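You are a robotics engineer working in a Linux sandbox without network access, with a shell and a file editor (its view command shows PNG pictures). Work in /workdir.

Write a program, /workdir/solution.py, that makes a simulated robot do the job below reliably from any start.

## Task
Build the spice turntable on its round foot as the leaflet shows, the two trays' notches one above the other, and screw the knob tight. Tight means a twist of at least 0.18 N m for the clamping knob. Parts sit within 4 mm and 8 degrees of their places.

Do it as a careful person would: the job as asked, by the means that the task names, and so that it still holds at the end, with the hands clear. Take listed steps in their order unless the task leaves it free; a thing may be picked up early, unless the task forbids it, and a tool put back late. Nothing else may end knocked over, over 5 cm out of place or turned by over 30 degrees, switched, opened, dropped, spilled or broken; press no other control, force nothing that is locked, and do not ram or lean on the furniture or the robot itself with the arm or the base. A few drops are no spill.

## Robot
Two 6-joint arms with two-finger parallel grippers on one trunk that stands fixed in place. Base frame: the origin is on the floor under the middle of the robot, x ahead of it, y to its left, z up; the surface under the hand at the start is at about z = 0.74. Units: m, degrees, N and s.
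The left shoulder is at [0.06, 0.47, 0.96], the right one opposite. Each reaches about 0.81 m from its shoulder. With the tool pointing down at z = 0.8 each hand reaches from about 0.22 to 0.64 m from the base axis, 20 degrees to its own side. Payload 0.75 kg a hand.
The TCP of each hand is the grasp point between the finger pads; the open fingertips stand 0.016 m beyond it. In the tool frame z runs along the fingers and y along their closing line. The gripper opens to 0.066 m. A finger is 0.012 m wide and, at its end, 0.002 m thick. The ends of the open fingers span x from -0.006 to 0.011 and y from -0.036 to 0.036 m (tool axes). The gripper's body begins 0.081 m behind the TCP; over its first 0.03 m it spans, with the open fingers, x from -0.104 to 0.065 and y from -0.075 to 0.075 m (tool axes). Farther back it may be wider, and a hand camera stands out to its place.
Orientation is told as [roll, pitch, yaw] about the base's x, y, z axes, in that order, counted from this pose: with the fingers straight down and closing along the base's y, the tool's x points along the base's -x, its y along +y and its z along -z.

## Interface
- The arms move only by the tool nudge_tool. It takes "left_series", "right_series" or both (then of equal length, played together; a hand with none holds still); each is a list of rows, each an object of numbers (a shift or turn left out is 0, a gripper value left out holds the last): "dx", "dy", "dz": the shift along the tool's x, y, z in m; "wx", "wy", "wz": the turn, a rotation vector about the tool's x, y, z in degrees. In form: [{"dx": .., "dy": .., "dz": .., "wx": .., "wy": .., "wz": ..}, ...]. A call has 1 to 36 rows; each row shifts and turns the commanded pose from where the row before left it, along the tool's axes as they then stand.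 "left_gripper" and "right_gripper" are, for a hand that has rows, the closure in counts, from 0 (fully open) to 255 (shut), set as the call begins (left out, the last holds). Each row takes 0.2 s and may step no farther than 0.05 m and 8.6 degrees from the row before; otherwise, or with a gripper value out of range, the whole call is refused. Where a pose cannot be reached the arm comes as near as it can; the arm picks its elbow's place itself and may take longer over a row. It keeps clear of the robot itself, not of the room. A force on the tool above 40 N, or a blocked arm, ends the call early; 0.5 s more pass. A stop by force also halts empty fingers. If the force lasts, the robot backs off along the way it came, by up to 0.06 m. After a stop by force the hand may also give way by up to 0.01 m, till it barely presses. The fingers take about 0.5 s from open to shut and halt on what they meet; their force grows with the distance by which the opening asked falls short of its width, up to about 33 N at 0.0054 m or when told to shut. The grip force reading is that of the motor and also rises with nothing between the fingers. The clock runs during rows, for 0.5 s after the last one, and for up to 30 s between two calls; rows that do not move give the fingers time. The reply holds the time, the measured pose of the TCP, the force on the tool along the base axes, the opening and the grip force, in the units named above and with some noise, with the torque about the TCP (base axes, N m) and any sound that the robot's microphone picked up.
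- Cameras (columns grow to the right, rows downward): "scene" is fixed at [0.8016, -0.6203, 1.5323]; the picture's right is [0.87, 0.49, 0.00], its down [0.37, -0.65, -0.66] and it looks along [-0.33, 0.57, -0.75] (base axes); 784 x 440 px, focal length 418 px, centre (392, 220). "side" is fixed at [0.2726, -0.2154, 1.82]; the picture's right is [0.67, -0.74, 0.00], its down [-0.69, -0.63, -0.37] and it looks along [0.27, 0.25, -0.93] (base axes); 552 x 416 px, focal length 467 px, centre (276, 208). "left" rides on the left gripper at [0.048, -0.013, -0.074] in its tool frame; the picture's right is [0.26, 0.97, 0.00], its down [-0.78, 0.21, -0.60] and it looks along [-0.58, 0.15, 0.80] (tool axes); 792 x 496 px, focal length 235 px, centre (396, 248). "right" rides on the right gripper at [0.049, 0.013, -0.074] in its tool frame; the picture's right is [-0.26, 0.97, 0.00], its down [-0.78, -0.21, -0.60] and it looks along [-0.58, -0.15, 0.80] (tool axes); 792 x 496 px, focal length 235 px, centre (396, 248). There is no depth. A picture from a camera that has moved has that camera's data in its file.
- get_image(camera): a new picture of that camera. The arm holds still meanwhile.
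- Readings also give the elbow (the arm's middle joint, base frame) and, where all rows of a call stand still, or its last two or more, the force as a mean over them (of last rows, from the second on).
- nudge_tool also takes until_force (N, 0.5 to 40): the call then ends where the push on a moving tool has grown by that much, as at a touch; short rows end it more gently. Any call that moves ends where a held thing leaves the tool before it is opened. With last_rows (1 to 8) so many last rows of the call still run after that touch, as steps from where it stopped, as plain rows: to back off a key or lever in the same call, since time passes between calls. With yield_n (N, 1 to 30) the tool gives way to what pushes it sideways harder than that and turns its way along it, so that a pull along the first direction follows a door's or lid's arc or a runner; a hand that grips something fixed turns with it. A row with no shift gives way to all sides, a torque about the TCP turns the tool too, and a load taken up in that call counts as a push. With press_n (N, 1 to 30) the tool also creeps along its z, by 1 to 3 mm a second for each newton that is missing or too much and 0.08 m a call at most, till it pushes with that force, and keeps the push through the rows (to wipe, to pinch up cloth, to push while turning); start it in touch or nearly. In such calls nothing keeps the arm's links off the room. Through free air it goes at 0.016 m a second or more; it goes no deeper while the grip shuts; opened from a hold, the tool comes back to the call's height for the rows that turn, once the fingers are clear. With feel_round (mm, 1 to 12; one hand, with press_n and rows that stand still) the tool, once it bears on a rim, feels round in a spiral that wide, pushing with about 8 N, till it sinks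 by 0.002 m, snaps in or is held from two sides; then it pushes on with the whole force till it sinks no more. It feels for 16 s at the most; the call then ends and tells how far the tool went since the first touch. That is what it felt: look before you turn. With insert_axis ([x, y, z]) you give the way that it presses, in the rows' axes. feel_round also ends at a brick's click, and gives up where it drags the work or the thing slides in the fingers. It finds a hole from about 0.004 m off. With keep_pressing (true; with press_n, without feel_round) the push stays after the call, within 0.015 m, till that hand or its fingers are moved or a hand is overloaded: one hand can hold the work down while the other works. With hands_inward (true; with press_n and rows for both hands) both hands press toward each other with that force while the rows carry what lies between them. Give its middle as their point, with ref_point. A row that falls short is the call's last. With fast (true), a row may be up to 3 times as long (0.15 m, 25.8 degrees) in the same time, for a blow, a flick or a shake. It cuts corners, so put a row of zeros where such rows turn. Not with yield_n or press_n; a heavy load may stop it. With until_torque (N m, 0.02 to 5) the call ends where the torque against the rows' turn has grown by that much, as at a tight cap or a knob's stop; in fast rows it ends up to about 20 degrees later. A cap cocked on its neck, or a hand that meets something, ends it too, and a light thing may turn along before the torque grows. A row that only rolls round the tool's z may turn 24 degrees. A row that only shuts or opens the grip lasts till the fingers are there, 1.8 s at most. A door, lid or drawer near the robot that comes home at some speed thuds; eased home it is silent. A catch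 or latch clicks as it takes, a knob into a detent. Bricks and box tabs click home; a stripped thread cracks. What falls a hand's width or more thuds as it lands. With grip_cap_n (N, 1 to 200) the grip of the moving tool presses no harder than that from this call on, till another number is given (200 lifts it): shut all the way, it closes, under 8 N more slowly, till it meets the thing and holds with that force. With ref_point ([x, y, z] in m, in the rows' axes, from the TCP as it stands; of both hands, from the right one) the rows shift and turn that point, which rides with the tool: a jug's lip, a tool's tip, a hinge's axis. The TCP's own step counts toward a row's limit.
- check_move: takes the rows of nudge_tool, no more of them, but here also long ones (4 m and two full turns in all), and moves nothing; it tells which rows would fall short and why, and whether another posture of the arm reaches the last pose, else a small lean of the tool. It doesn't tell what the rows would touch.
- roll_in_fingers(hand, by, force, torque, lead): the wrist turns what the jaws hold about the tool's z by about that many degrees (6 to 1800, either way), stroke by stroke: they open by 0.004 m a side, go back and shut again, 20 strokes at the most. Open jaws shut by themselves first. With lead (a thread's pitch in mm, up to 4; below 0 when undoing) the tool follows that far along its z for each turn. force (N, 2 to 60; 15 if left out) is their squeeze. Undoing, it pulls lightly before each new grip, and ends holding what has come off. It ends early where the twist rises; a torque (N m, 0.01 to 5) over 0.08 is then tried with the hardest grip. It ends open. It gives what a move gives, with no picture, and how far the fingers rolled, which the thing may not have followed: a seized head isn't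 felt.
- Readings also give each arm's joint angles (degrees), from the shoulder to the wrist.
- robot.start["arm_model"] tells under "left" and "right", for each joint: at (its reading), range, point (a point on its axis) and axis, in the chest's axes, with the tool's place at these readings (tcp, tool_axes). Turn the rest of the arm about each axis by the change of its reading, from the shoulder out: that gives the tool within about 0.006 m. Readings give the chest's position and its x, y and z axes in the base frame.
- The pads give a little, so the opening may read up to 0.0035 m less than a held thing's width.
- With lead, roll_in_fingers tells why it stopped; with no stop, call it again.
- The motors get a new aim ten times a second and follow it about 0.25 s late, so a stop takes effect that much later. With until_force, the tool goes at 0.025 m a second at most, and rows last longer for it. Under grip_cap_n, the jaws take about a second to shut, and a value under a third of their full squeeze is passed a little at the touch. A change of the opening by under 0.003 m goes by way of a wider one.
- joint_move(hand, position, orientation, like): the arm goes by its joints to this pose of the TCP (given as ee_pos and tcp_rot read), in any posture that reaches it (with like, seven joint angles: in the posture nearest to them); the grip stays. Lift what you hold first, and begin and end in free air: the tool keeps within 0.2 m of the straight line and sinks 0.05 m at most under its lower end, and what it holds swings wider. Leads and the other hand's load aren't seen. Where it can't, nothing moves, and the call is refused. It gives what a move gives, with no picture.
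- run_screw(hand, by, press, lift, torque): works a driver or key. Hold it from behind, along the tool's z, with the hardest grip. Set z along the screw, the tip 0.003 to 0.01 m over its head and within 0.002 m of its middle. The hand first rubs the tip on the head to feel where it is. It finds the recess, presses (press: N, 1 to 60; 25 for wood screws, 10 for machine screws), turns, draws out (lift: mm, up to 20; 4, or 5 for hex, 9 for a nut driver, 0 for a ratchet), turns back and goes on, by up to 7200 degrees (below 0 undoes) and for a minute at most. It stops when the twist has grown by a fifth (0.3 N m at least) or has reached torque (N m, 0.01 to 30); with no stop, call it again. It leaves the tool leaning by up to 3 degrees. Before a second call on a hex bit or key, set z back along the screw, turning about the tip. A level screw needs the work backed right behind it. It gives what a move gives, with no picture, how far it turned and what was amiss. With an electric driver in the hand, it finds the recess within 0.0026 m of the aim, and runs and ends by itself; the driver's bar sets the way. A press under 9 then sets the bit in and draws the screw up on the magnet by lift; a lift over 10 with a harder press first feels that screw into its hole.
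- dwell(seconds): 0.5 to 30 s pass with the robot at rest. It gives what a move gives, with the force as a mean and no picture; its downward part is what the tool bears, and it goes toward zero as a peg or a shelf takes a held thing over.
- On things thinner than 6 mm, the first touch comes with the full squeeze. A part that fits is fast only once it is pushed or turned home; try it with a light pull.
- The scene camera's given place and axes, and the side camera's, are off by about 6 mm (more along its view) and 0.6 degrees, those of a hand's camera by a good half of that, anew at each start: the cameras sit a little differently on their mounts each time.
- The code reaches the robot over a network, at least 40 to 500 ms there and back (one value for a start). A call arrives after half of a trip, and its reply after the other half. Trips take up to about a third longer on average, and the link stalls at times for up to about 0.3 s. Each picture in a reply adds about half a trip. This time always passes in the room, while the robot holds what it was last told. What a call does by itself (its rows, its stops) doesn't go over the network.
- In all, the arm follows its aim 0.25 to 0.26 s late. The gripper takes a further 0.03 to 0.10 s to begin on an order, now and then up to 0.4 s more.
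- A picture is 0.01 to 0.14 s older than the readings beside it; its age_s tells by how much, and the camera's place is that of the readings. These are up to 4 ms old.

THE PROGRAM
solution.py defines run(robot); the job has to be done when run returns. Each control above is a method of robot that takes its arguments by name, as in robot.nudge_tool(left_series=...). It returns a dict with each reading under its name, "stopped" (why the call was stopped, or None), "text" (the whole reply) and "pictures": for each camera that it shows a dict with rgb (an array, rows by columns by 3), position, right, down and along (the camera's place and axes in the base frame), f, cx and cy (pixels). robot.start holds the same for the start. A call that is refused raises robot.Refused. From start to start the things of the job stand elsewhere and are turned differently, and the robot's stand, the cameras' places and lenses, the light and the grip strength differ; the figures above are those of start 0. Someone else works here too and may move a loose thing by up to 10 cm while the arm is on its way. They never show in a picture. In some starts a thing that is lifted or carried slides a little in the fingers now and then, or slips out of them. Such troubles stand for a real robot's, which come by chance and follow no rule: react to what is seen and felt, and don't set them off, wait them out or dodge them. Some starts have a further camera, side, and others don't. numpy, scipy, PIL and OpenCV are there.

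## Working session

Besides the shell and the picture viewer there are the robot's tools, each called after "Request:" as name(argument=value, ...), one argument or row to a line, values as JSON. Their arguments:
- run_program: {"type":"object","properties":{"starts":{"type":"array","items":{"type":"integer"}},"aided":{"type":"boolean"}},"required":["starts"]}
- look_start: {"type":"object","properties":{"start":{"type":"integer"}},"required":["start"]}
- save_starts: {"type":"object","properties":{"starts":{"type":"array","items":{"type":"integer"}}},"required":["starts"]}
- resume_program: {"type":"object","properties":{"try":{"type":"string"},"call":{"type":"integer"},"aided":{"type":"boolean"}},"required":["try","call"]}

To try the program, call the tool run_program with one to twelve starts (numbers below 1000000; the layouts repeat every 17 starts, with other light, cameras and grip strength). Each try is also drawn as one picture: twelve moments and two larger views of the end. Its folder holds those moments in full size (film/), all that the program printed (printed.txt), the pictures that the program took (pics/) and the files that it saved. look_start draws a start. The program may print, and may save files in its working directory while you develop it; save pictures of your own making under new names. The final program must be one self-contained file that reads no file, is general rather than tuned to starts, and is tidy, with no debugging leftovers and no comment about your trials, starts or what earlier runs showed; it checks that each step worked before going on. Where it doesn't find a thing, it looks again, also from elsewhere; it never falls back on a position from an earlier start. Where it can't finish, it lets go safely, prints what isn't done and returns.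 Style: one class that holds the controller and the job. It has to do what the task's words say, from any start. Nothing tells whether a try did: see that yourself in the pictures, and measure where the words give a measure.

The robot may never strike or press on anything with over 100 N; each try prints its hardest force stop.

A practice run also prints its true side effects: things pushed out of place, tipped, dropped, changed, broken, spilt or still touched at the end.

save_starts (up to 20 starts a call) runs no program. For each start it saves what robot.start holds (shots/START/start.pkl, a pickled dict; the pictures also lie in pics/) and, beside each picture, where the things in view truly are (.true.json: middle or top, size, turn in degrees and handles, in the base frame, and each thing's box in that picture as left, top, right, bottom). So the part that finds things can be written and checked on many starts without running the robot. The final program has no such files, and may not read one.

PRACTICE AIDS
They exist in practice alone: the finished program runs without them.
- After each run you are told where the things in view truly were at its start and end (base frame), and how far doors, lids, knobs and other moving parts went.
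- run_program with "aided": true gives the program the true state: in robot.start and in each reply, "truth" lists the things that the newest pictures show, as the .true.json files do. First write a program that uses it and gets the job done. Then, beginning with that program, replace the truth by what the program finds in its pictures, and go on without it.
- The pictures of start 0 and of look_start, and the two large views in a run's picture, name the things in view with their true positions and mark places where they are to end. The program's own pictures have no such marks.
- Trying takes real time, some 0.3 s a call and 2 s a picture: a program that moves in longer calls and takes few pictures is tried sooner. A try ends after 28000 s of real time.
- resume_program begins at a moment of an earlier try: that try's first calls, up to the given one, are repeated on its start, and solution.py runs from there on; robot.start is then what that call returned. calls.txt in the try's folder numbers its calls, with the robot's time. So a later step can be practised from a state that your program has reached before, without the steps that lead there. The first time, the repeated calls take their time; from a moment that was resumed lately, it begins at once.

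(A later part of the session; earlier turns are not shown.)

```bash
cd /workdir; cat src/80_job.py src/70_stack.py
```

```text
    # ------------------------------------------------------------ the job

    def located(self, kind):
        """The parts of a kind whose places are known. What has gone from its place is first looked for."""
        gone = [thing for thing in self.all_of(*PARTS)
                if thing.misses >= 3 and thing not in self.stack() + [arm.held for arm in self.arms]]
        for thing in gone:
            self.forget(thing)
        if gone or self.missing(kind, "foot"):
            self.search()
        if self.missing("foot") or self.missing(kind) and not self.loose(kind):
            raise RuntimeError(f"a {self.missing(kind, 'foot')[0].kind} is not found")
        return [thing for thing in self.all_of(kind) if thing.known]

    def loose(self, kind):
        """The parts of a kind that may be built in next: one that has been dropped goes first."""
        things = [thing for thing in self.all_of(kind) if thing.known and not thing.built]
        return [thing for thing in things if thing.dropped] or things

    def calibrate(self):
        """Raises the hands over everything on the table, and finds how their cameras sit."""
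        for arm in self.arms:
            self.rise(arm)
        for arm in self.arms:
            for x, y in ((0.34, 0.4), (0.3, 0.3), (0.45, 0.35), (0.28, 0.45)):
                self.travel(arm, self.overhead(arm, x, y))
                if self.find_mount(arm, self.take_view(arm.name)):
                    break
            else:
                raise RuntimeError(f"the {arm.name} camera does not show its fingers")

    def recover(self):
        """Gets both hands free of the work after a trouble, keeping what they still hold."""
        for arm in sorted(self.arms, key=lambda arm: not arm.held):
            if arm.held and arm.width < arm.least_width:
                self.forget(arm.held)
                arm.held.dropped, arm.held = True, None
            self.relax(arm)
        for arm in sorted(self.arms, key=lambda arm: bool(arm.held)):
            if not arm.held:
                if self.clearance(arm, arm.joints[None])[0] < 0.02:
                    self.back_off(arm)
            elif arm.held.kind == "foot":
                self.release_foot(arm)
            else:
                arm.held.misses += 1
                if not self.lift(arm) or arm.held.misses >= 3:
                    self.empty(arm)

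    def empty(self, arm):
        """Sets the load down by touch, since it may hang lower than it seems."""
        thing, plan = arm.held, self.plan_aside(arm.held)
        if plan:
            tool = self.tool_for(arm, plan.goal)
        else:
            spots = product(np.arange(0.03, 0.3, 0.015), (0.3, 0.36), np.arange(0.2, 0.5, 0.05))
            tools = np.array([self.over(arm, (x, y * arm.side, TABLE + z)) for z, x, y in spots])
            postures = self.solve(arm, tools)
            tool = tools[np.argmax(np.isfinite(strain(postures)) & (self.clearance(arm, postures) > 0.008))]
        way = shift(np.outer(np.arange(0, 0.02 + thing.shape.radius, 0.008)[::-1], Z)) @ tool
        way = way[np.isfinite(strain(self.solve(arm, way))).argmax():]
        self.travel(arm, self.solve(arm, way[0]))
        self.glide(arm, way[0])
        for tool in way[1:]:
            self.glide(arm, tool, free=False)
            if (self.pose(arm.hand) - tool)[2, 3] > 6 * MM:
                break
        self.relax(arm)
        self.let_go(arm, None, self.pose(thing), GRIP_PLAY)
        self.forget(thing)

    def free_hands(self, keep=None):
        for arm in self.arms:
            if arm.held and arm.held.kind != keep:
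                self.empty(arm)

    def persist(self, action):
        """Does an action, and again after a trouble. Tells whether it worked."""
        for attempt in range(9):
            try:
                if attempt:
                    self.recover()
                action()
                return True
            except (RuntimeError, ValueError, IndexError, self.robot.Refused) as trouble:
                print("Trouble:", trouble)
        return False

    def withdraw(self):
        """Sets down what is still held, and takes both hands away."""
        self.free_hands()
        for arm in self.arms:
            self.travel(arm, self.overhead(arm))

    def run(self):
        work = [("calibration", self.calibrate), ("foot", self.bring_foot)]
        work += [(step.name, partial(self.install, step)) for step in STEPS]
        work.insert(-1, ("turning the notch to a hand", partial(self.turn_to_suit, self.plan_brace, 2)))
        work += [("tightening the knob", self.tighten), ("straightening the pole", self.straighten)]
        while work and self.persist(work[0][1]):
            print("Done:", work.pop(0)[0])
        if work:
            print("Not done:", ", ".join(name for name, _ in work))
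            self.persist(self.recover)
        if not self.persist(self.withdraw):
            print("Not done: taking the hands away")


def run(robot):
    TurntableBuilder(robot).run()
    # ------------------------------------------------------------ turning the stack

    def built(self, *kinds):
        """The parts of some kinds that are in their places, from the bottom up."""
        return sorted((thing for thing in self.all_of(*kinds) if thing.built), key=lambda thing: self.pose(thing)[2, 3])

    def plan_spin(self, angle):
        """The easiest arm and grasp for turning the stack on its bearing, or None."""
        plans, axis = [], upright(self.pose(*self.built("pole")))
        turns = axis @ turn(Z, np.linspace(0, angle, 9))[:, None] @ inverse(axis)
        for arm, thing in product(self.arms, self.built("pole") + self.built("support", "tray", "tube", "collar")[-1:]):
            ways = self.ways_to_take(arm, thing, PARTS[thing.kind].width * MM + 0.009, 22 * DEG)
            if ways:
                grasps, costs = ways
                postures = self.solve(arm, turns @ self.pose(thing) @ grasps)
                costs = 0.5 * costs + strain(postures).max(0)
                costs[np.abs(np.diff(postures, axis=0)).max((0, 2)) > 1.2] = np.inf
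                k = costs.argmin()
                plans.append(Record(cost=costs[k], arm=arm, thing=thing, grasp=grasps[k]))
        return cheapest(plans)

    def spin(self, angle):
        plan, (pole,) = self.plan_spin(angle), self.built("pole")
        if plan is None:
            raise RuntimeError("no hand can turn the stack")
        self.close_on(plan)
        arm, axis = plan.arm, upright(self.pose(pole))
        turns = axis @ turn(Z, np.linspace(0, angle, int(abs(angle) / (6 * DEG)) + 2)) @ inverse(axis)
        path = self.solve(arm, turns @ self.pose(arm.hand))
        self.drive(arm, path[1:] + arm.joints - path[0], free=False)
        self.assume(pole, pole.parent, turns[-1] @ axis, doubt(0.3, 0.2, 1, 8))
        self.back_off(arm)
        self.watch()

    def turn_to_suit(self, planner, easy):
        """A planner's plan. Where that is not easy, the stack is first turned to a better heading.

        It is always turned clockwise, like the knob, so that both trays take up their play the same way.
        """
        plan = planner(np.inf)
        for pole in self.built("pole") * 2:
            limit, step, strokes = plan.cost - 1 if plan else np.inf, pole.step, []
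            for angle in np.arange(-40, -360, -40) * DEG:
                if limit > easy - 1:
                    pole.step, count = step @ turn(Z, angle), 1 + int(angle < -np.pi)
                    option, pole.step = planner(limit), step
                    if option and self.plan_spin(angle / count):
                        limit, strokes = option.cost, [angle / count] * count
            if not strokes:
                break
            for angle in strokes:
                self.spin(angle)
            plan = planner(np.inf)
        return plan

    # ------------------------------------------------------------ the foot

    def in_the_way(self, plan):
        """The things that the foot or the hand would meet on the way to a site, or that the trays would cover."""
        way = between(self.pose(plan.thing), plan.goal, 20)
        tools = np.r_[way @ plan.grasp, way[[0, -1]] @ plan.grasp @ shift(-0.04 * Z)]
        hand = np.concatenate(self.arm_balls(plan.arm, self.solve(plan.arm, tools), OPEN))
        rim = np.concatenate(carry(way, np.r_[circle(70, 8), circle(35, 8, 12)] * MM))
        balls, result = np.r_[hand, np.c_[rim, np.zeros(len(rim))]], []
        for thing in self.things:
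            if thing.known and not thing.parent and thing is not plan.thing:
                pose, small = self.pose(thing), thing.kind in SMALL
                gap = np.min(distance(thing.shape, carry(inverse(pose), balls[:, :3])) - balls[:, 3])
                keep_off = (0.085 if thing.kind in ("bearing", "pole") else 0.115) + thing.shape.breadth
                if gap < 0.01 * small or small and norm((pose - plan.goal)[:2, 3]) < keep_off:
                    result.append(thing)
        return result

    def is_at(self, foot, site, within=0.015):
        return norm((self.pose(foot) - site)[:2, 3] * (1, 0.6)) < within

    def plan_site(self, foot):
        """The arm, grasp and site for the foot that need least clearing."""
        small, plans = [thing for thing in self.all_of(*SMALL) if thing.known], []
        turns, knob = np.arange(-3, 4) * 15 * DEG, self.pose(*self.all_of("knob"))
        for site, gone in product(SITES, (small, [thing for thing in small if thing.kind != "pole"])):
            for thing in gone:
                thing.known = False
            options = [self.plan_transfer(foot, site @ turn(Z, yaw_of(self.pose(foot)) + turns), 3 * np.abs(turns), arms=[arm])
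                       for arm in self.arms]
            for thing in gone:
                thing.known = True
            for plan in filter(None, options):
                plan.clear = self.in_the_way(plan)
                plan.cost += 20 * abs(site[1, 3]) + 2 * (site[1, 3] * knob[1, 3] < 0) - 2 * self.is_at(foot, site)
                plan.cost += sum(2 + 10 * thing.shape.height if thing.kind in SMALL else 30 for thing in plan.clear)
                plans.append(plan)
        return cheapest(plans)

    def bring_foot(self):
        """Clears the way, and slides the foot, which is too heavy to lift, to where both hands can build."""
        self.free_hands()
        for _ in range(8):
            foot, = self.located("foot")
            plan = self.plan_site(foot)
            if plan is None:
                raise RuntimeError("the foot is out of reach")
            clear = sorted((thing for thing in plan.clear if thing.kind in SMALL), key=lambda thing: -thing.shape.height)
            aside = next(filter(None, map(self.plan_aside, clear)), None)
            if aside is None:
                break
            self.put_aside(aside)
        if not self.is_at(foot, plan.goal):
            self.take_hold(plan)
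            self.drag(plan.arm, plan.goal)
            self.release_foot(plan.arm)
            if not self.sees(plan.arm, foot) or not self.is_at(foot, plan.goal):
                raise RuntimeError("the foot has not come to its site")
        foot.built = True

    def release_foot(self, arm):
        self.sees(arm, arm.held)
        pose = upright(self.pose(arm.held))
        pose[2, 3] = TABLE
        self.let_go(arm, None, pose, doubt(3, 0.2, 0.1, 0.1))

    # ------------------------------------------------------------ putting parts in

    def bring_over(self, arm, anchor, place, within):
        self.make_way(self.other(arm), self.pose(anchor)[:3, 3])
        self.travel(arm, self.posture_near(arm, self.tool_for(arm, shift(0.007 * Z) @ self.pose(anchor) @ place)))
        self.line_up(arm, anchor, place, within)

    def ease_in(self, arm, anchor, seat, entry, radius):
        """Sets the load into a round hole: tipped, its low edge finds the wall, then it is righted."""
        inward = unit((arm.shoulder - self.pose(anchor))[:3, 3] * (1, 1, 0))

        def at(back, height, tip):
            goal = self.pose(anchor) @ seat
            pivot = shift(carry(goal @ inverse(self.in_hand(arm)), self.lowest_point(arm)))
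            return shift(height * Z - back * inward) @ pivot @ turn(np.cross(Z, inward), tip) @ inverse(pivot) @ goal

        tip, back, aside = 8 * DEG, 2.8 * MM, 135 * radius * inward
        self.bring_over(arm, anchor, inverse(self.pose(anchor)) @ at(back, entry + radius * tip + 4 * MM, tip), 0.9 * MM)
        self.guide(arm, (at(back, entry, tip), -2 * Z, 4), (at(0, entry, tip), aside - 2 * Z, 3),
                   (at(0, entry - MM, tip), aside - 2 * Z, 2), (at(0, entry - 3 * MM, 0), 0.7 * aside - 3 * Z, 5),
                   (at(0, entry - 0.01, 0), -Z, 3))
        self.check_depth(arm, at(0, max(entry - 6 * MM, entry / 2), 0))
        self.guide(arm, (at(0, 0, 0), -3 * Z, int(entry / 0.004)), (at(0, 0, 0), -10 * Z, 3))

    def thread(self, arm, pole, seat, entry, drop):
        """Leads the load down the square pole, wiggling it over the pole's shoulder."""
        def at(height, wiggle=0):
            return self.pose(pole) @ shift(max(height, 0) * Z) @ turn(Z, wiggle * DEG) @ seat

        self.bring_over(arm, pole, shift((entry + 0.005) * Z) @ seat, MM)
        self.guide(arm, (at(entry - 0.016), 0 * Z, 5), (at(entry - 0.022, 3), -Z, 3),
                   (at(entry - 0.026, -3), -Z, 3), (at(entry - 0.035), -Z, 3))
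        self.check_depth(arm, at(max(entry - 0.028, 5 * MM)))
        self.guide(arm, (at(drop + 0.005), -Z, int((entry - drop) / 0.008)), (at(drop), -2 * Z, 3))

    def slot_in(self, arm, tray, seat):
        """Slides a divider down between the tray's guides."""
        self.bring_over(arm, tray, shift(0.026 * Z) @ seat, MM)
        self.line_up(arm, tray, shift(0.014 * Z) @ seat, 0.8 * MM)
        goal = self.pose(tray) @ seat
        self.guide(arm, (shift(0.006 * Z) @ goal, -Z, 4), (goal, -3 * Z, 3))

    def start_thread(self, arm, pole, seat):
        """Sets the knob on the stud and turns it till the thread has it."""
        seats = seat @ alike("knob")
        poses = shift(0.02 * Z) @ self.pose(pole) @ seats @ turn(Z, -np.arange(0, 201, 10) * DEG)[:, None]
        strains = np.maximum.accumulate(strain(self.solve(arm, self.tool_for(arm, poses))))
        seat = seats[np.argmin(np.minimum(strains, 3).mean(0) + strains[0])]
        self.bring_over(arm, pole, shift(0.01 * Z) @ seat, 0.7 * MM)
        self.guide(arm, (self.pose(pole) @ shift(MM * Z) @ seat, -3 * Z, 6))
        poses = self.pose(arm.held) @ turn(Z, -np.arange(0, 201, 5) * DEG)
        reached = np.isfinite(np.cumsum(strain(self.solve(arm, shift(0.02 * Z) @ self.tool_for(arm, poses)))))
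        self.guide(arm, *[(pose, -3 * Z, 1) for pose in poses[:max(reached.sum(), 1)]])

    def check_depth(self, arm, pose):
        """Raises unless the load has come down as far as a pose, and not beside it."""
        miss = carry(self.pose(arm.hand) - self.tool_for(arm, pose), self.lowest_point(arm))
        if miss[2] > 0 or norm(miss[:2]) > (6 if arm.held.kind == "divider" else 13) * MM:
            raise RuntimeError(f"the {arm.held.kind} has not gone in")

    def goals(self, step, anchor):
        """The poses in which a step's part is in its place."""
        ways = alike({"pole": "foot", "tray": "pole"}.get(step.kind, step.kind))
        if step.kind == "tray" and self.built("tray"):
            heading = yaw_of(inverse(self.pose(anchor)) @ self.pose(*self.built("tray")))
            ways = turn(Z, [heading - wrap(heading, np.pi / 2)])
        return self.pose(anchor) @ step.seat @ ways

    def plan_step(self, step, anchor, limit):
        goals = self.goals(step, anchor)
        costs = 0.5 * np.abs(wrap(yaw_of(goals) - 45 * DEG)) * (step.name == "lower tray")
        return cheapest(self.plan_transfer(thing, goals, costs, step.entry, step.drop, limit) for thing in self.loose(step.kind))

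    def plan_remedy(self, planner, kind, limit):
        return cheapest(plan for plan in map(planner, self.loose(kind)) if plan and plan.cost < limit)

    def prepare(self, step, anchor):
        """A plan for a step. A part that lies awkwardly is first stood up, handed over, or got into the open."""
        aside, nudge = (self.plan_aside, self.put_aside), (self.plan_nudge, self.nudge)
        remedies = [aside, (self.plan_hand_over, self.hand_over), nudge, (self.plan_clearing, self.put_aside)]
        fair, mild = {"tray": (4, nudge), "divider": (np.inf, None)}.get(step.kind, (6, aside))
        for attempt in range(6):
            self.located(step.kind)
            plan = self.turn_to_suit(partial(self.plan_step, step, anchor), 4 if step.kind in ("tray", "divider") else 50)
            if plan and (plan.cost < fair or attempt):
                return plan
            for planner, remedy in [mild] if plan else remedies:
                way = self.turn_to_suit(partial(self.plan_remedy, planner, step.kind), 50)
                if way:
                    remedy(way)
                    break
            if not plan and not way:
                break
        for thing in self.loose(step.kind):
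            thing.misses += 3
        raise RuntimeError(f"there is no way to take the {step.name}")

    def insert(self, step, anchor, plan, seat):
        """Brings the load into its place, and makes sure of that while still holding it."""
        arm = plan.arm
        if step.anchor == "foot":
            self.ease_in(arm, anchor, seat, step.entry, 0.022 if step.kind == "bearing" else 0.01)
        elif step.anchor == "tray":
            self.slot_in(arm, anchor, seat)
        elif step.kind == "knob":
            self.start_thread(arm, anchor, seat)
        else:
            self.thread(arm, anchor, seat, step.entry, plan.drop)
        self.guide(arm, (self.pose(plan.thing), max(arm.push[2], -4) * Z, 2))
        self.watch()
        self.check_depth(arm, shift((plan.drop + 3 * MM + min(step.entry / 8, 7 * MM)) * Z) @ self.pose(anchor) @ seat)

    def sits(self, step, anchor):
        """Tells whether a part has been seen in a step's place, and counts it as built in if so."""
        for thing in self.all_of(step.kind):
            goals = self.goals(step, anchor)
            errors = inverse(goals) @ self.pose(thing)
            k = norm(to_twist(errors)[:, 3:], axis=1).argmin()
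            middle = thing.shape.middle
            if (thing.known and not thing.built and all(thing is not arm.held for arm in self.arms)
                    and norm(errors[k, :3, 3] if step.kind == "pole" else carry(errors[k], middle) - middle) < 3 * MM
                    and tilt_of(errors[k]) < 7 * DEG and abs(yaw_of(errors[k])) < 30 * DEG):
                self.assume(thing, anchor, self.pose(thing) if step.kind == "pole" else goals[k], SEAT_PLAY)
                thing.built = True
                return True
        return False

    def install(self, step):
        """Does one step of the leaflet, and sees that the part sits."""
        anchor, (foot,) = self.built(step.anchor)[-1], self.built("foot")
        self.free_hands(keep=step.kind)
        self.located(step.kind)
        if self.sits(step, anchor):
            return
        if not self.built("tray") and not any(self.is_at(foot, site, 0.025) for site in SITES):
            self.bring_foot()
        plan = self.prepare(step, anchor)
        arm, thing, seat = plan.arm, plan.thing, inverse(self.pose(anchor)) @ plan.goal
        self.pick(plan)
        try:
            self.insert(step, anchor, plan, seat)
        except RuntimeError:
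            # What slips out right over its place may well land in it.
            if arm.width > arm.least_width or norm((self.pose(thing) - plan.goal)[:2, 3]) > 0.02:
                raise
        self.let_go(arm, anchor, self.pose(anchor) @ seat, doubt(0.8, 2.5 + 0.2 * plan.drop / MM, 1.5, 3))
        if not self.sees(arm, thing):
            self.forget(thing)
        if not self.sits(step, anchor):
            thing.dropped = True
            raise RuntimeError(f"the {step.name} is not seen in its place")

    # ------------------------------------------------------------ tightening

    def plan_brace(self, limit):
        """Which hand stops the upper tray with shut fingers in its notch, and how, while the other turns the knob."""
        tray, plans = self.pose(self.built("tray")[-1]), []
        aside, radius, lean = np.array(list(product((0, -10), (0.085, 0.075), (70, 60)))).T
        stops = (shift(np.outer(radius, X) + (0, -0.024, 0.01)) @ turn(Z, aside * DEG) @ turn(Y, lean * DEG)
                 @ POINTING_DOWN @ shift(-PINCH))
        for arm in self.arms:
            postures = self.solve(arm, tray @ stops)
            balls = self.arm_balls(arm, postures, 0)
            local = carry(inverse(tray), balls[..., :3])
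            swept = (np.maximum(norm(local[..., :2], axis=2) - 0.115, 0.139 - local[..., 2]) - balls[..., 3]).min(1)
            costs = (strain(postures) + strain(self.solve(arm, tray @ stops @ shift(-0.05 * Z))) / 2
                     + self.crowding(self.gaps(balls).min(1) / 2) + self.crowding(swept / 3)
                     + strain(self.solve(self.other(arm), self.over(self.other(arm), carry(tray, 0.1 * Z)))))
            plans.append(Record(cost=costs.min(), arm=arm, stop=stops[costs.argmin()]))
        return cheapest(plan for plan in plans if plan.cost < limit)

    @staticmethod
    def over(arm, point, roll=0.0):
        """The tool pointing straight down at a point, with the wrist rolled from its middle."""
        ahead = point - arm.shoulder[:3, 3]
        return shift(point) @ turn(Z, np.arctan2(ahead[1], ahead[0]) - roll) @ POINTING_DOWN

    def height_on_pole(self, thing):
        return (inverse(self.pose(thing.parent)) @ self.pose(thing))[2, 3]

    def centre_on(self, arm, knob):
        """Brings the open fingers round the knob, by sight."""
        self.assume(knob, knob.parent, self.pose(knob.parent) @ shift(self.height_on_pole(knob) * Z), doubt(0.3, 2, 0.6, 0))
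        if not self.shows([knob], self.watch()):
            raise RuntimeError("the knob is not seen on the pole")
        tool = shift(carry(self.pose(knob), 0.022 * Z)) @ turn(Z, yaw_of(self.pose(arm.hand) @ POINTING_DOWN)) @ POINTING_DOWN
        tool = tool @ shift(-MM * X)
        if (self.pose(arm.hand) - tool)[2, 3] > 0.015:
            self.settle(arm, shift(0.025 * Z) @ tool, within=1.2 * MM, tries=3)
        self.settle(arm, tool, within=1.2 * MM, tries=3)
        self.relax(arm)

    def stroke(self, arm, knob):
        """Turns the knob as far as the wrist goes or till it is tight. Returns the highest twist felt."""
        self.roll(arm, -160 * DEG - arm.joints[5])
        self.centre_on(arm, knob)
        self.roll(arm, 10 * DEG)
        idle, twists = arm.twist, [0.0]
        self.grip(arm, 0)
        while arm.joints[5] < 145 * DEG and abs(arm.width - 0.0407) < 1.5 * MM and twists[-1] < FIRM_TWIST:
            self.roll(arm, min((50 if twists[-1] < 0.07 else 18) * DEG, 155 * DEG - arm.joints[5]))
            twists.append(arm.twist - idle)
        self.grip(arm, 0.056)
        return max(twists)

    def tighten(self):
        (knob,), tray, plan = self.built("knob"), self.built("tray")[-1], self.plan_brace(np.inf)
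        if plan is None:
            raise RuntimeError("no hand reaches the notch")
        brace, arm = plan.arm, self.other(plan.arm)
        self.make_way(brace, self.pose(knob)[:3, 3])
        self.grip(arm, 0.056)
        self.travel(arm, self.solve(arm, self.over(arm, carry(self.pose(knob), 0.055 * Z))))
        self.grip(brace, 0)
        self.travel(brace, self.solve(brace, self.pose(tray) @ plan.stop @ shift(-0.05 * Z)))
        self.watch()
        self.settle(brace, self.pose(tray) @ plan.stop, PINCH, 1.5 * MM, 3)
        self.relax(brace)
        for _ in range(14):
            twist = self.stroke(arm, knob)
            if twist >= TIGHT_TWIST and self.height_on_pole(knob) < KNOB_HOME + 4 * MM:
                break
        else:
            raise RuntimeError("the knob does not get tight")
        self.glide(brace, self.pose(brace.hand) @ shift((0, -0.004, -0.06)))
        self.make_way(brace, self.pose(knob)[:3, 3])
        self.back_off(arm)

    def straighten(self):
        """Stands the pole upright in the play of its bearing."""
        (foot, knob), arm = self.built("foot", "knob"), min(self.arms, key=lambda arm: abs(self.pose(arm.hand)[1, 3]))
        for _ in range(5):
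            self.watch()
            if norm((self.pose(knob) - self.pose(foot))[:2, 3]) < 2 * MM:
                return
            self.grip(arm, 0.056)
            self.travel(arm, self.solve(arm, self.over(arm, carry(self.pose(knob), 0.055 * Z))))
            self.centre_on(arm, knob)
            self.grip(arm, 0.038)
            for _ in range(3):
                self.watch()
                self.glide(arm, shift((self.pose(foot) - self.pose(knob))[:3, 3] * (1, 1, 0)) @ self.pose(arm.hand), 2 * MM)
            self.back_off(arm)
        raise RuntimeError("the pole leans")
```

```bash
cd /workdir; cat src/47_find.py src/45_look.py
```

```text
    # ------------------------------------------------------------ finding

    def keep(self, view):
        """Gives a view a copy of its camera's node, so that it stays good when the arm moves on."""
        node = self.add_node(None, view.pose, np.zeros(6))
        copy = np.linalg.solve(self.motion(node)[:, self.span(node)], self.motion(view.camera))
        self.covariance[self.span(node)] = copy @ self.covariance
        self.covariance[:, self.span(node)] = self.covariance @ copy.T
        view.camera, view.live = node, False
        return view

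    def mask(self, view):
        """Notes where a view is not covered by the arms or the leaflet, and where no known edge lies."""
        free = np.ones(view.image.shape[:2], np.float32)
        for pixel, depth, radius in zip(*project(view, view.balls[:, :3]), view.balls[:, 3]):
            if depth > 0.03:
                cv2.circle(free, pixel.astype(int).tolist(), int(radius * view.focal / depth), 0, -1)
        known = [(thing.shape, self.pose(thing)) for thing in self.things if thing.known]
        for shape, pose in view.fingers + [item for item in known if item[0] is shape_of("leaflet")]:
            corners, depths = project(view, carry(pose, shape.faces))
            for face in np.rint(corners[depths.min(1) > 4 * MM]).astype(np.int32):
                cv2.fillConvexPoly(free, face, 0)
        view.uncovered = cv2.erode(free, np.ones((7, 7)), borderValue=0)
        view.tints = tints(view)
        for shape, pose in known:
            pixels = project(view, carry(pose, outline(view, shape, pose, known, 2500).local))[0]
            free[tuple(np.rint(pixels).astype(int).T[::-1])] = 0
            if len(pixels) and shape.breadth < 0.045:
                cv2.fillConvexPoly(free, cv2.convexHull(np.int32(pixels)), 0)
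        view.unexplained = view.uncovered * cv2.erode(free, np.ones((5, 5)))

    def ground_heights(self, kind, shelf):
        """For each cell of the ground, the height of the table, of a broader thing on it, or of a shelf above it."""
        heights = np.where(GROUND[..., 0] < STAND_EDGE, STAND, TABLE)
        for thing in self.things:
            floor = {"left board": 0.012, "right board": 0.012, "tray": 0.004, "foot": 0.0125}.get(thing.kind)
            broader = thing.shape.breadth > 1.55 * shape_of(kind).breadth
            if thing.known and floor and broader and (thing is shelf or not thing.parent):
                pose = self.pose(thing)
                level = np.dstack([GROUND, np.full(heights.shape, pose[2, 3] + floor / 2)]).reshape(-1, 3)
                inside = distance(thing.shape, carry(inverse(upright(pose)), level)).reshape(heights.shape) < 0
                heights[inside] = np.maximum(heights[inside], pose[2, 3] + floor)
        return heights

    def candidates(self, kind, views, heights, area, fallen):
        """The likeliest poses of a shape: many are drawn by chance, and the best ones bred on."""
        shape, random = shape_of(kind), self.random
        if "board" in kind:
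            chances = over_ground(wood, views, heights) * ((GROUND[..., 1] > 0) == ("left" in kind))
        else:
            chances = over_ground(lambda view: clutter(view, kind), views, heights)
        chances = cv2.GaussianBlur(chances * area, (0, 0), shape.breadth / 3 / CELL).ravel() ** 4 + 1e-12
        count = 15000 if fallen else 8000
        places = GROUND.reshape(-1, 2)[random.choice(len(chances), count, p=chances / chances.sum())]
        tilts = random.choice([0, 15, 30, 45, 60, 75, 90, 90, 90, 120, 180] if shape.height < 0.1 else [87, 90], count) * fallen
        poses = (shift(np.c_[places, np.zeros(count)]) @ turn(Z, random.uniform(0, 7, count))
                 @ turn(X, tilts * DEG) @ shift(-shape.middle))
        blurs = np.geomspace(max(shape.breadth / 8, 3 * MM), 1.2 * MM, 6 + 2 * fallen)

        def rated(poses, blur):
            poses = at_rest(shape, poses, heights)
            return poses, likeness(views, kind, poses, blur)[0] * value_at(area, carry(poses, shape.middle))

        poses, scores = rated(poses, blurs[0])
        for stage, blur in enumerate(blurs):
            best = poses[leaders(shape, poses, scores, blur * (stage + 1) / 2, max(40 >> stage, 6))]
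            twists = random.normal(size=(len(best), 1200 // len(best), 6))
            twists *= doubt(blur / MM, 0, 1.5 * fallen * blur / shape.radius / DEG, blur / shape.breadth / DEG)
            twists[:, ::4] *= (0.2, 0.2, 0, 0.2, 0.2, 0)
            twists[:, ::4, 5] = random.integers(0, 24, twists[:, ::4].shape[:2]) * 15 * DEG
            twists[:, 0] = 0
            brood = shift(twists[..., :3]) @ best[:, None] @ shift(shape.middle) @ turn(twists[..., 3:]) @ shift(-shape.middle)
            poses, scores = rated(brood.reshape(-1, 4, 4), blur)
            winners = scores.reshape(len(best), -1).argmax(1) + np.arange(len(best)) * twists.shape[1]
            poses, scores = poses[winners], scores[winners]
        return poses[leaders(shape, poses, scores, 0.02, len(self.missing(kind)) + 1)]

    def try_out(self, thing, pose, deviations, views, need):
        """Fits a missing thing near a pose in the views that show it best, and returns the match."""
        self.assume(thing, None, pose, deviations)
        views = [view for view in views if self.faces(thing, view)]
        traces = sorted(self.trace([thing], views), key=lambda trace: -len(trace.local) * trace.gap)
        quality = self.fit([thing], [trace.view for trace in traces[:4]], need, 1 + 8 * thing.shape.breadth)
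        self.loosen(thing, np.minimum(deviations / 3, doubt(1, 1, 2, 0.05 / thing.shape.breadth)))
        thing.known = False
        thing.known = quality >= need and not self.overlaps(thing.shape, self.pose(thing))
        return quality

    def overlaps(self, shape, pose):
        points = carry(pose, shape.middle + 0.8 * (shape.points - shape.middle))
        return any(np.mean(distance(thing.shape, carry(inverse(self.pose(thing)), points)) < -MM) > 0.15
                   or norm(carry(self.pose(thing), thing.shape.middle) - carry(pose, shape.middle))
                   < (0.02 if shape is thing.shape else 0.008)
                   for thing in self.things if thing.known)

    def missing(self, *kinds):
        return [thing for thing in self.things if not thing.known and thing.kind in (kinds or INVENTORY)]

    def offers(self, kind, views, fallen, shelf, near):
        """Poses at which a missing thing may be, each with its worth."""
        heights, lasts, thing = self.ground_heights(kind, shelf), self.last_poses(kind), self.missing(kind)[0]
        if shelf:
            area = cv2.dilate(np.float32(np.abs(heights - self.pose(shelf)[2, 3] - 2 * MM) < 2.1 * MM), np.ones((9, 9)))
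        elif near:
            area = np.float32(norm(GROUND - near.spot[:2], axis=2) < near.radius) * (heights < STAND)
        else:
            area = table_top(views) if kind in SMALL else np.float32(heights < STAND)
        poses = self.candidates(kind, views, heights, area, fallen)
        if lasts and not fallen:
            poses = np.r_[poses, lasts, at_rest(thing.shape, np.array(lasts), heights)]
        for pose, colour in zip(poses, likeness(views, kind, poses, MM)[1]):
            flat = tilt_of(pose) < 0.5 * DEG and pose[2, 3] < value_at(heights, pose[:3, 3]) + MM
            steady = kind in FURNITURE or flat and not fallen
            deviations = doubt(40, *((12, 2) if kind == "tray" else (0.5, 0.2) if steady else (40, 8)), 10)
            worth = self.try_out(thing, pose, deviations, views, np.inf)
            pose = thing.fitted if worth >= FAIR_MATCH else pose
            colour = max(colour, *likeness(views, kind, pose[None], MM)[1])
            strayed = min((norm((pose - last)[:2, 3]) for last in lasts), default=0.1)
            worth -= max(0.45 - colour, 0) * (kind in TINTS) / (1 + (strayed < 0.01)) + np.clip(strayed - 0.17, 0, 0.08)
            spot = carry(pose, thing.shape.middle)
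            close = any(norm(spot - view.pose[:3, 3]) < 0.2 + 2 * thing.shape.radius for view in views if self.faces(thing, view))
            sure = worth >= (0.47 if kind in FURNITURE else 0.53) and (close or not (fallen or kind == "divider"))
            yield Record(kind=kind, pose=pose, deviations=deviations, worth=worth, spot=spot, sure=sure)

    def find(self, kinds, views, fallen=False, shelf=None, near=None):
        """Finds what is missing of some kinds, the best matches first. Returns the best of the other offers."""
        kinds = [kind for kind in kinds if self.missing(kind)]
        self.aim_views(views)
        for view in views if kinds else ():
            self.mask(view)
        offers = [offer for kind in kinds for offer in self.offers(kind, views, fallen, shelf, near)]
        offers.sort(key=lambda offer: -offer.worth)
        for offer in offers:
            if offer.sure and self.missing(offer.kind) and not self.overlaps(shape_of(offer.kind), offer.pose):
                self.try_out(self.missing(offer.kind)[0], offer.pose, offer.deviations, views, FAIR_MATCH)
        return list({offer.kind: offer for offer in offers[::-1] if self.missing(offer.kind)}.values())

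    def find_in_racks(self, views):
        for board, x in product(self.all_of("left board", "right board"), (0.06, 0.115)):
            rack = self.pose(board) @ shift((-x if "left" in board.kind else x, -0.115, 0.012)) @ turn(Z, np.pi / 2)
            if self.missing("divider") and not self.built("foot") and board.known and not self.overlaps(shape_of("divider"), rack):
                self.try_out(self.missing("divider")[0], rack, doubt(8, 0.5, 1.5, 1), views, FAIR_MATCH)

    def all_of(self, *kinds):
        return [thing for thing in self.things if thing.kind in kinds]

    def last_poses(self, *kinds):
        """Where missing things were last seen, if they ever were."""
        return [self.pose(thing) for thing in self.missing(*kinds) if self.pose(thing)[2, 3] > 0]

    def register(self, view):
        """Corrects a view's pose by the large things in it, and tells whether that worked."""
        things = [thing for thing in self.all_of(*FURNITURE, *LARGE) if thing.known and thing.parent is None]
        return any(self.fit(things, [view], GOOD_MATCH) >= GOOD_MATCH for _ in range(4))

    def study(self, wanted, views):
        """Finds wanted things in views, the large ones first. Returns spots worth a closer look."""
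        for kinds in (LARGE, FURNITURE, LARGE):
            for view in views:
                view.good = view.good or self.register(view)
            for thing in wanted:
                thing.known &= thing.kind not in kinds
            good = [view for view in views if view.good]
            hints = self.find(kinds, good)
        if any(self.cameras[view.name].arm for view in good):
            self.find_in_racks(good)
            hints += self.find(SMALL, good)
            places = [Record(kind=hint.kind, spot=hint.spot, radius=0.04) for hint in hints if hint.kind in SMALL]
            places += [Record(kind=kind, spot=pose[:3, 3], radius=0.15) for kind in SMALL for pose in self.last_poses(kind)]
            hints += self.find(SMALL + ["tray"], good, fallen=True)
            for place in places:
                hints += self.find([place.kind], good, fallen=True, near=place)
            for shelf in self.built("tray") + self.all_of("stand"):
                hints += self.find({thing.kind for thing in wanted if thing.tried}, good, fallen=True, shelf=shelf)
        spots = []
        for hint in sorted(hints, key=lambda hint: -hint.worth):
            if self.missing(hint.kind) and all(norm(hint.spot - spot) > 0.04 for spot in spots):
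                spots.append(hint.spot)
        return spots

    def lookouts(self, spots):
        """Arms and postures for a close look at each of the spots, high enough for what is missing."""
        floor = TABLE + 0.06 + max(thing.shape.height for thing in self.missing(*PARTS) or self.all_of("tube"))
        for spot, arm in product(spots, self.arms):
            ahead = spot - arm.shoulder[:3, 3]
            away, lean, aside = np.array(list(product((0.11, 0.16, 0.22, 0.3), (20, 0, -20, 40), range(-50, 51, 25)))).T
            tools = (shift(spot) @ turn(Z, np.arctan2(ahead[1], ahead[0]) + aside * DEG) @ turn(Y, -lean * DEG)
                     @ POINTING_DOWN @ shift(np.outer(away, (0.2, 0, -1))))
            postures = self.solve(arm, tools)
            costs = strain(postures) + away / 0.05 + np.abs(lean - 20) / 40
            costs[(self.clearance(arm, postures) < 0.025) | (tools[:, 2, 3] < floor)] = np.inf
            for side in (-50, 50) if spot[1] * arm.side >= 0 else ():
                if np.isfinite(costs.min()):
                    yield arm, postures[np.argmin(costs + np.abs(aside - side) / 20)]

    def tour(self):
        """Arms and postures for looking over the whole table from above."""
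        for arm, (x, y, lean) in product(self.arms, ((0.48, 0.12, 20), (0.31, 0.12, 0), (0.55, 0.37, 15), (0.34, 0.4, 0))):
            yield arm, self.overhead(arm, x, y, lean)

    def overhead(self, arm, x=0.34, y=0.4, lean=0):
        heading = turn(Z, (y - 0.47) * arm.side)
        return self.solve(arm, shift((x, y * arm.side, 1.045)) @ heading @ turn(Y, -lean * DEG) @ POINTING_DOWN)

    def gather(self, lookouts):
        """New views from those of the lookouts that have a clear way, and from the fixed cameras."""
        views = []
        for arm, posture in lookouts:
            if self.clearance(arm, posture[None])[0] > 0.02 and self.route(arm, posture) is not None:
                self.travel(arm, posture)
                self.open_wide(arm)
                views.append(self.keep(self.take_view(arm.name)))
        return views + [self.keep(self.take_view(name)) for name, camera in self.cameras.items() if not camera.arm]

    def search(self):
        """Looks for all that is missing: where it was last, over the whole table, and closely at likely spots."""
        wanted, views, count = self.missing(), [], len(self.nodes)
        spots = [np.r_[pose[:2, 3], TABLE] for pose in self.last_poses(*PARTS)]
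        for thing in wanted:
            thing.misses = 0
        try:
            for attempt in range(7):
                if self.missing(*PARTS):
                    views += self.gather(self.tour() if attempt in (1, 4) else self.lookouts(spots[:4]))
                    spots = self.study(wanted, views)
        finally:
            self.drop_nodes(count)
        for thing, tray in product(wanted, self.built("tray")):
            x, y, z = carry(inverse(self.pose(tray)) @ self.pose(thing), thing.shape.middle)
            if thing.known and np.hypot(x, y) < 0.105 and z > 0:
                self.assume(thing, tray, self.pose(thing), doubt(2, 2, 3, 3))

    def find_mount(self, arm, view):
        """Finds how a hand's camera sits from the fingers in its picture."""
        camera, deviations = self.cameras[arm.name], doubt(2.4, 2.6, 0.3, 0.3)
        for need, ahead in product((0.62, 0.55, 0.5), (0, 4, -4, 8, -8, 12, -12, 16, -16)):
            self.fade(camera, 0, deviations)
            self.errors[camera.slot] = shift(ahead * MM * Z)
            self.aim_views([view])
            if self.fit(arm.fingers, [view], need) >= need:
                self.loosen(camera, doubt(0.3, 0.3, 0.2, 0.2))
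                self.fit(arm.fingers, [view], need)
                return True
        self.fade(camera, 0, deviations)
        return False

    def follow(self, things, views, node, slacks):
        """Fits things that ride on a node, giving it ever more slack till they match well. Returns the match."""
        start, best, need = (self.errors, self.covariance), None, FAIR_MATCH
        for slack in slacks:
            self.errors, self.covariance = start[0].copy(), start[1].copy()
            self.aim_views(views)
            self.loosen(node, slack)
            quality = self.fit(things, views, need)
            if best is None or quality >= need:
                best, need = (quality, self.errors, self.covariance), max(GOOD_MATCH, quality + 0.1)
            if quality >= SURE_MATCH:
                break
        quality, self.errors, self.covariance = best
        self.aim_views(views)
        return quality

    def look(self, name):
        """A view, corrected by the things that stand free in it. Counts which of them fail to show."""
        view = self.take_view(name)
        things = [thing for thing in self.all_of(*INVENTORY) if thing.known and not thing.parent]
        traces = self.trace([thing for thing in things if thing.kind != "divider" or self.faces(thing, view)], [view])
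        for trace in traces:
            trace.length = len(trace.local) * trace.gap
            trace.spread = np.sqrt(np.diag(self.covariance)[self.span(trace.thing)][:3].sum())
        for trace in sorted(traces, key=lambda trace: -trace.length / (trace.spread + 2 * MM)):
            thing, plain = trace.thing, trace.length > 170 + 3000 * trace.thing.shape.breadth
            quality = self.follow([thing], [view], thing, np.outer(range(1 + plain), TABLE_PLAY))
            thing.misses = (thing.misses + (quality < 0.3 and trace.length > 100)) * (quality < FAIR_MATCH)
        return view

    def faces(self, thing, view):
        """Tells whether a thing shows broadly enough in a view to be told from a straight line."""
        return presence(thing.shape, (inverse(self.pose(thing)) @ view.pose)[:3, 3]) > 0.7

    def shows(self, things, views):
        return self.match(self.trace(things, views)) >= FAIR_MATCH

    def follow_load(self, arm, views):
        return self.follow([arm.held], views, arm.pinch, np.outer((1.5, 4, 8), GRIP_PLAY)) >= FAIR_MATCH

    def stack(self):
        """The parts that are in their places on the foot."""
        return [thing for thing in self.built(*PARTS) if thing.parent]

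    def find_heading(self, pole, views):
        """Finds anew how the stack is turned on its bearing."""
        home = self.pose(pole.parent) @ POLE_SEAT @ turn(Z, yaw_of(inverse(self.pose(pole.parent)) @ self.pose(pole)))

        def rate(angle, need=np.inf):
            self.assume(pole, pole.parent, home @ turn(Z, angle * DEG), doubt(0.7, 0.5, 1.5, 6))
            return self.fit(self.stack(), views, need) - 0.03 * abs(np.sign(angle))

        rate(max(range(-45, 315 if self.built("tray") else 45, 15), key=rate), FAIR_MATCH)

    def watch(self, afresh=False):
        """Looks with both hands at the stack, at what lies loose on it and at the loads. Returns the views."""
        views = [self.look(arm.name) for arm in self.arms]
        for pole in self.built("pole"):
            for thing in self.stack():
                if thing is not pole:
                    self.fade(thing, 0.8, SEAT_PLAY * (2.5 if thing.kind == "divider" else 1))
            if self.follow(self.stack(), views, pole, np.outer((1, 3), POLE_PLAY)) < GOOD_MATCH or afresh:
                self.find_heading(pole, views)
        for thing in self.things:
            if thing.known and not thing.built and thing.parent in self.things:
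                self.follow([thing], views, thing, [SEAT_PLAY, doubt(2, 8, 5, 5), doubt(2, 30, 5, 10)])
        for arm in self.arms:
            if arm.held:
                self.follow_load(arm, views)
        return views

    def sees(self, arm, thing):
        """Tells whether a thing shows at or near its place, and corrects that place."""
        if not thing.parent:
            slacks = [0.3 * TABLE_PLAY, 1.5 * TABLE_PLAY, doubt(3, 1.5, 4, 4)]
            return self.follow([thing], [self.look(arm.name)], thing, slacks) >= FAIR_MATCH
        if thing is arm.held and self.follow_load(arm, [self.look(arm.name)]):
            return True
        return self.shows(self.stack() if thing.built else [thing], self.watch())

    def forget(self, thing):
        self.assume(thing, None, self.pose(thing), np.zeros(6))
        thing.known, thing.misses = False, 3
```

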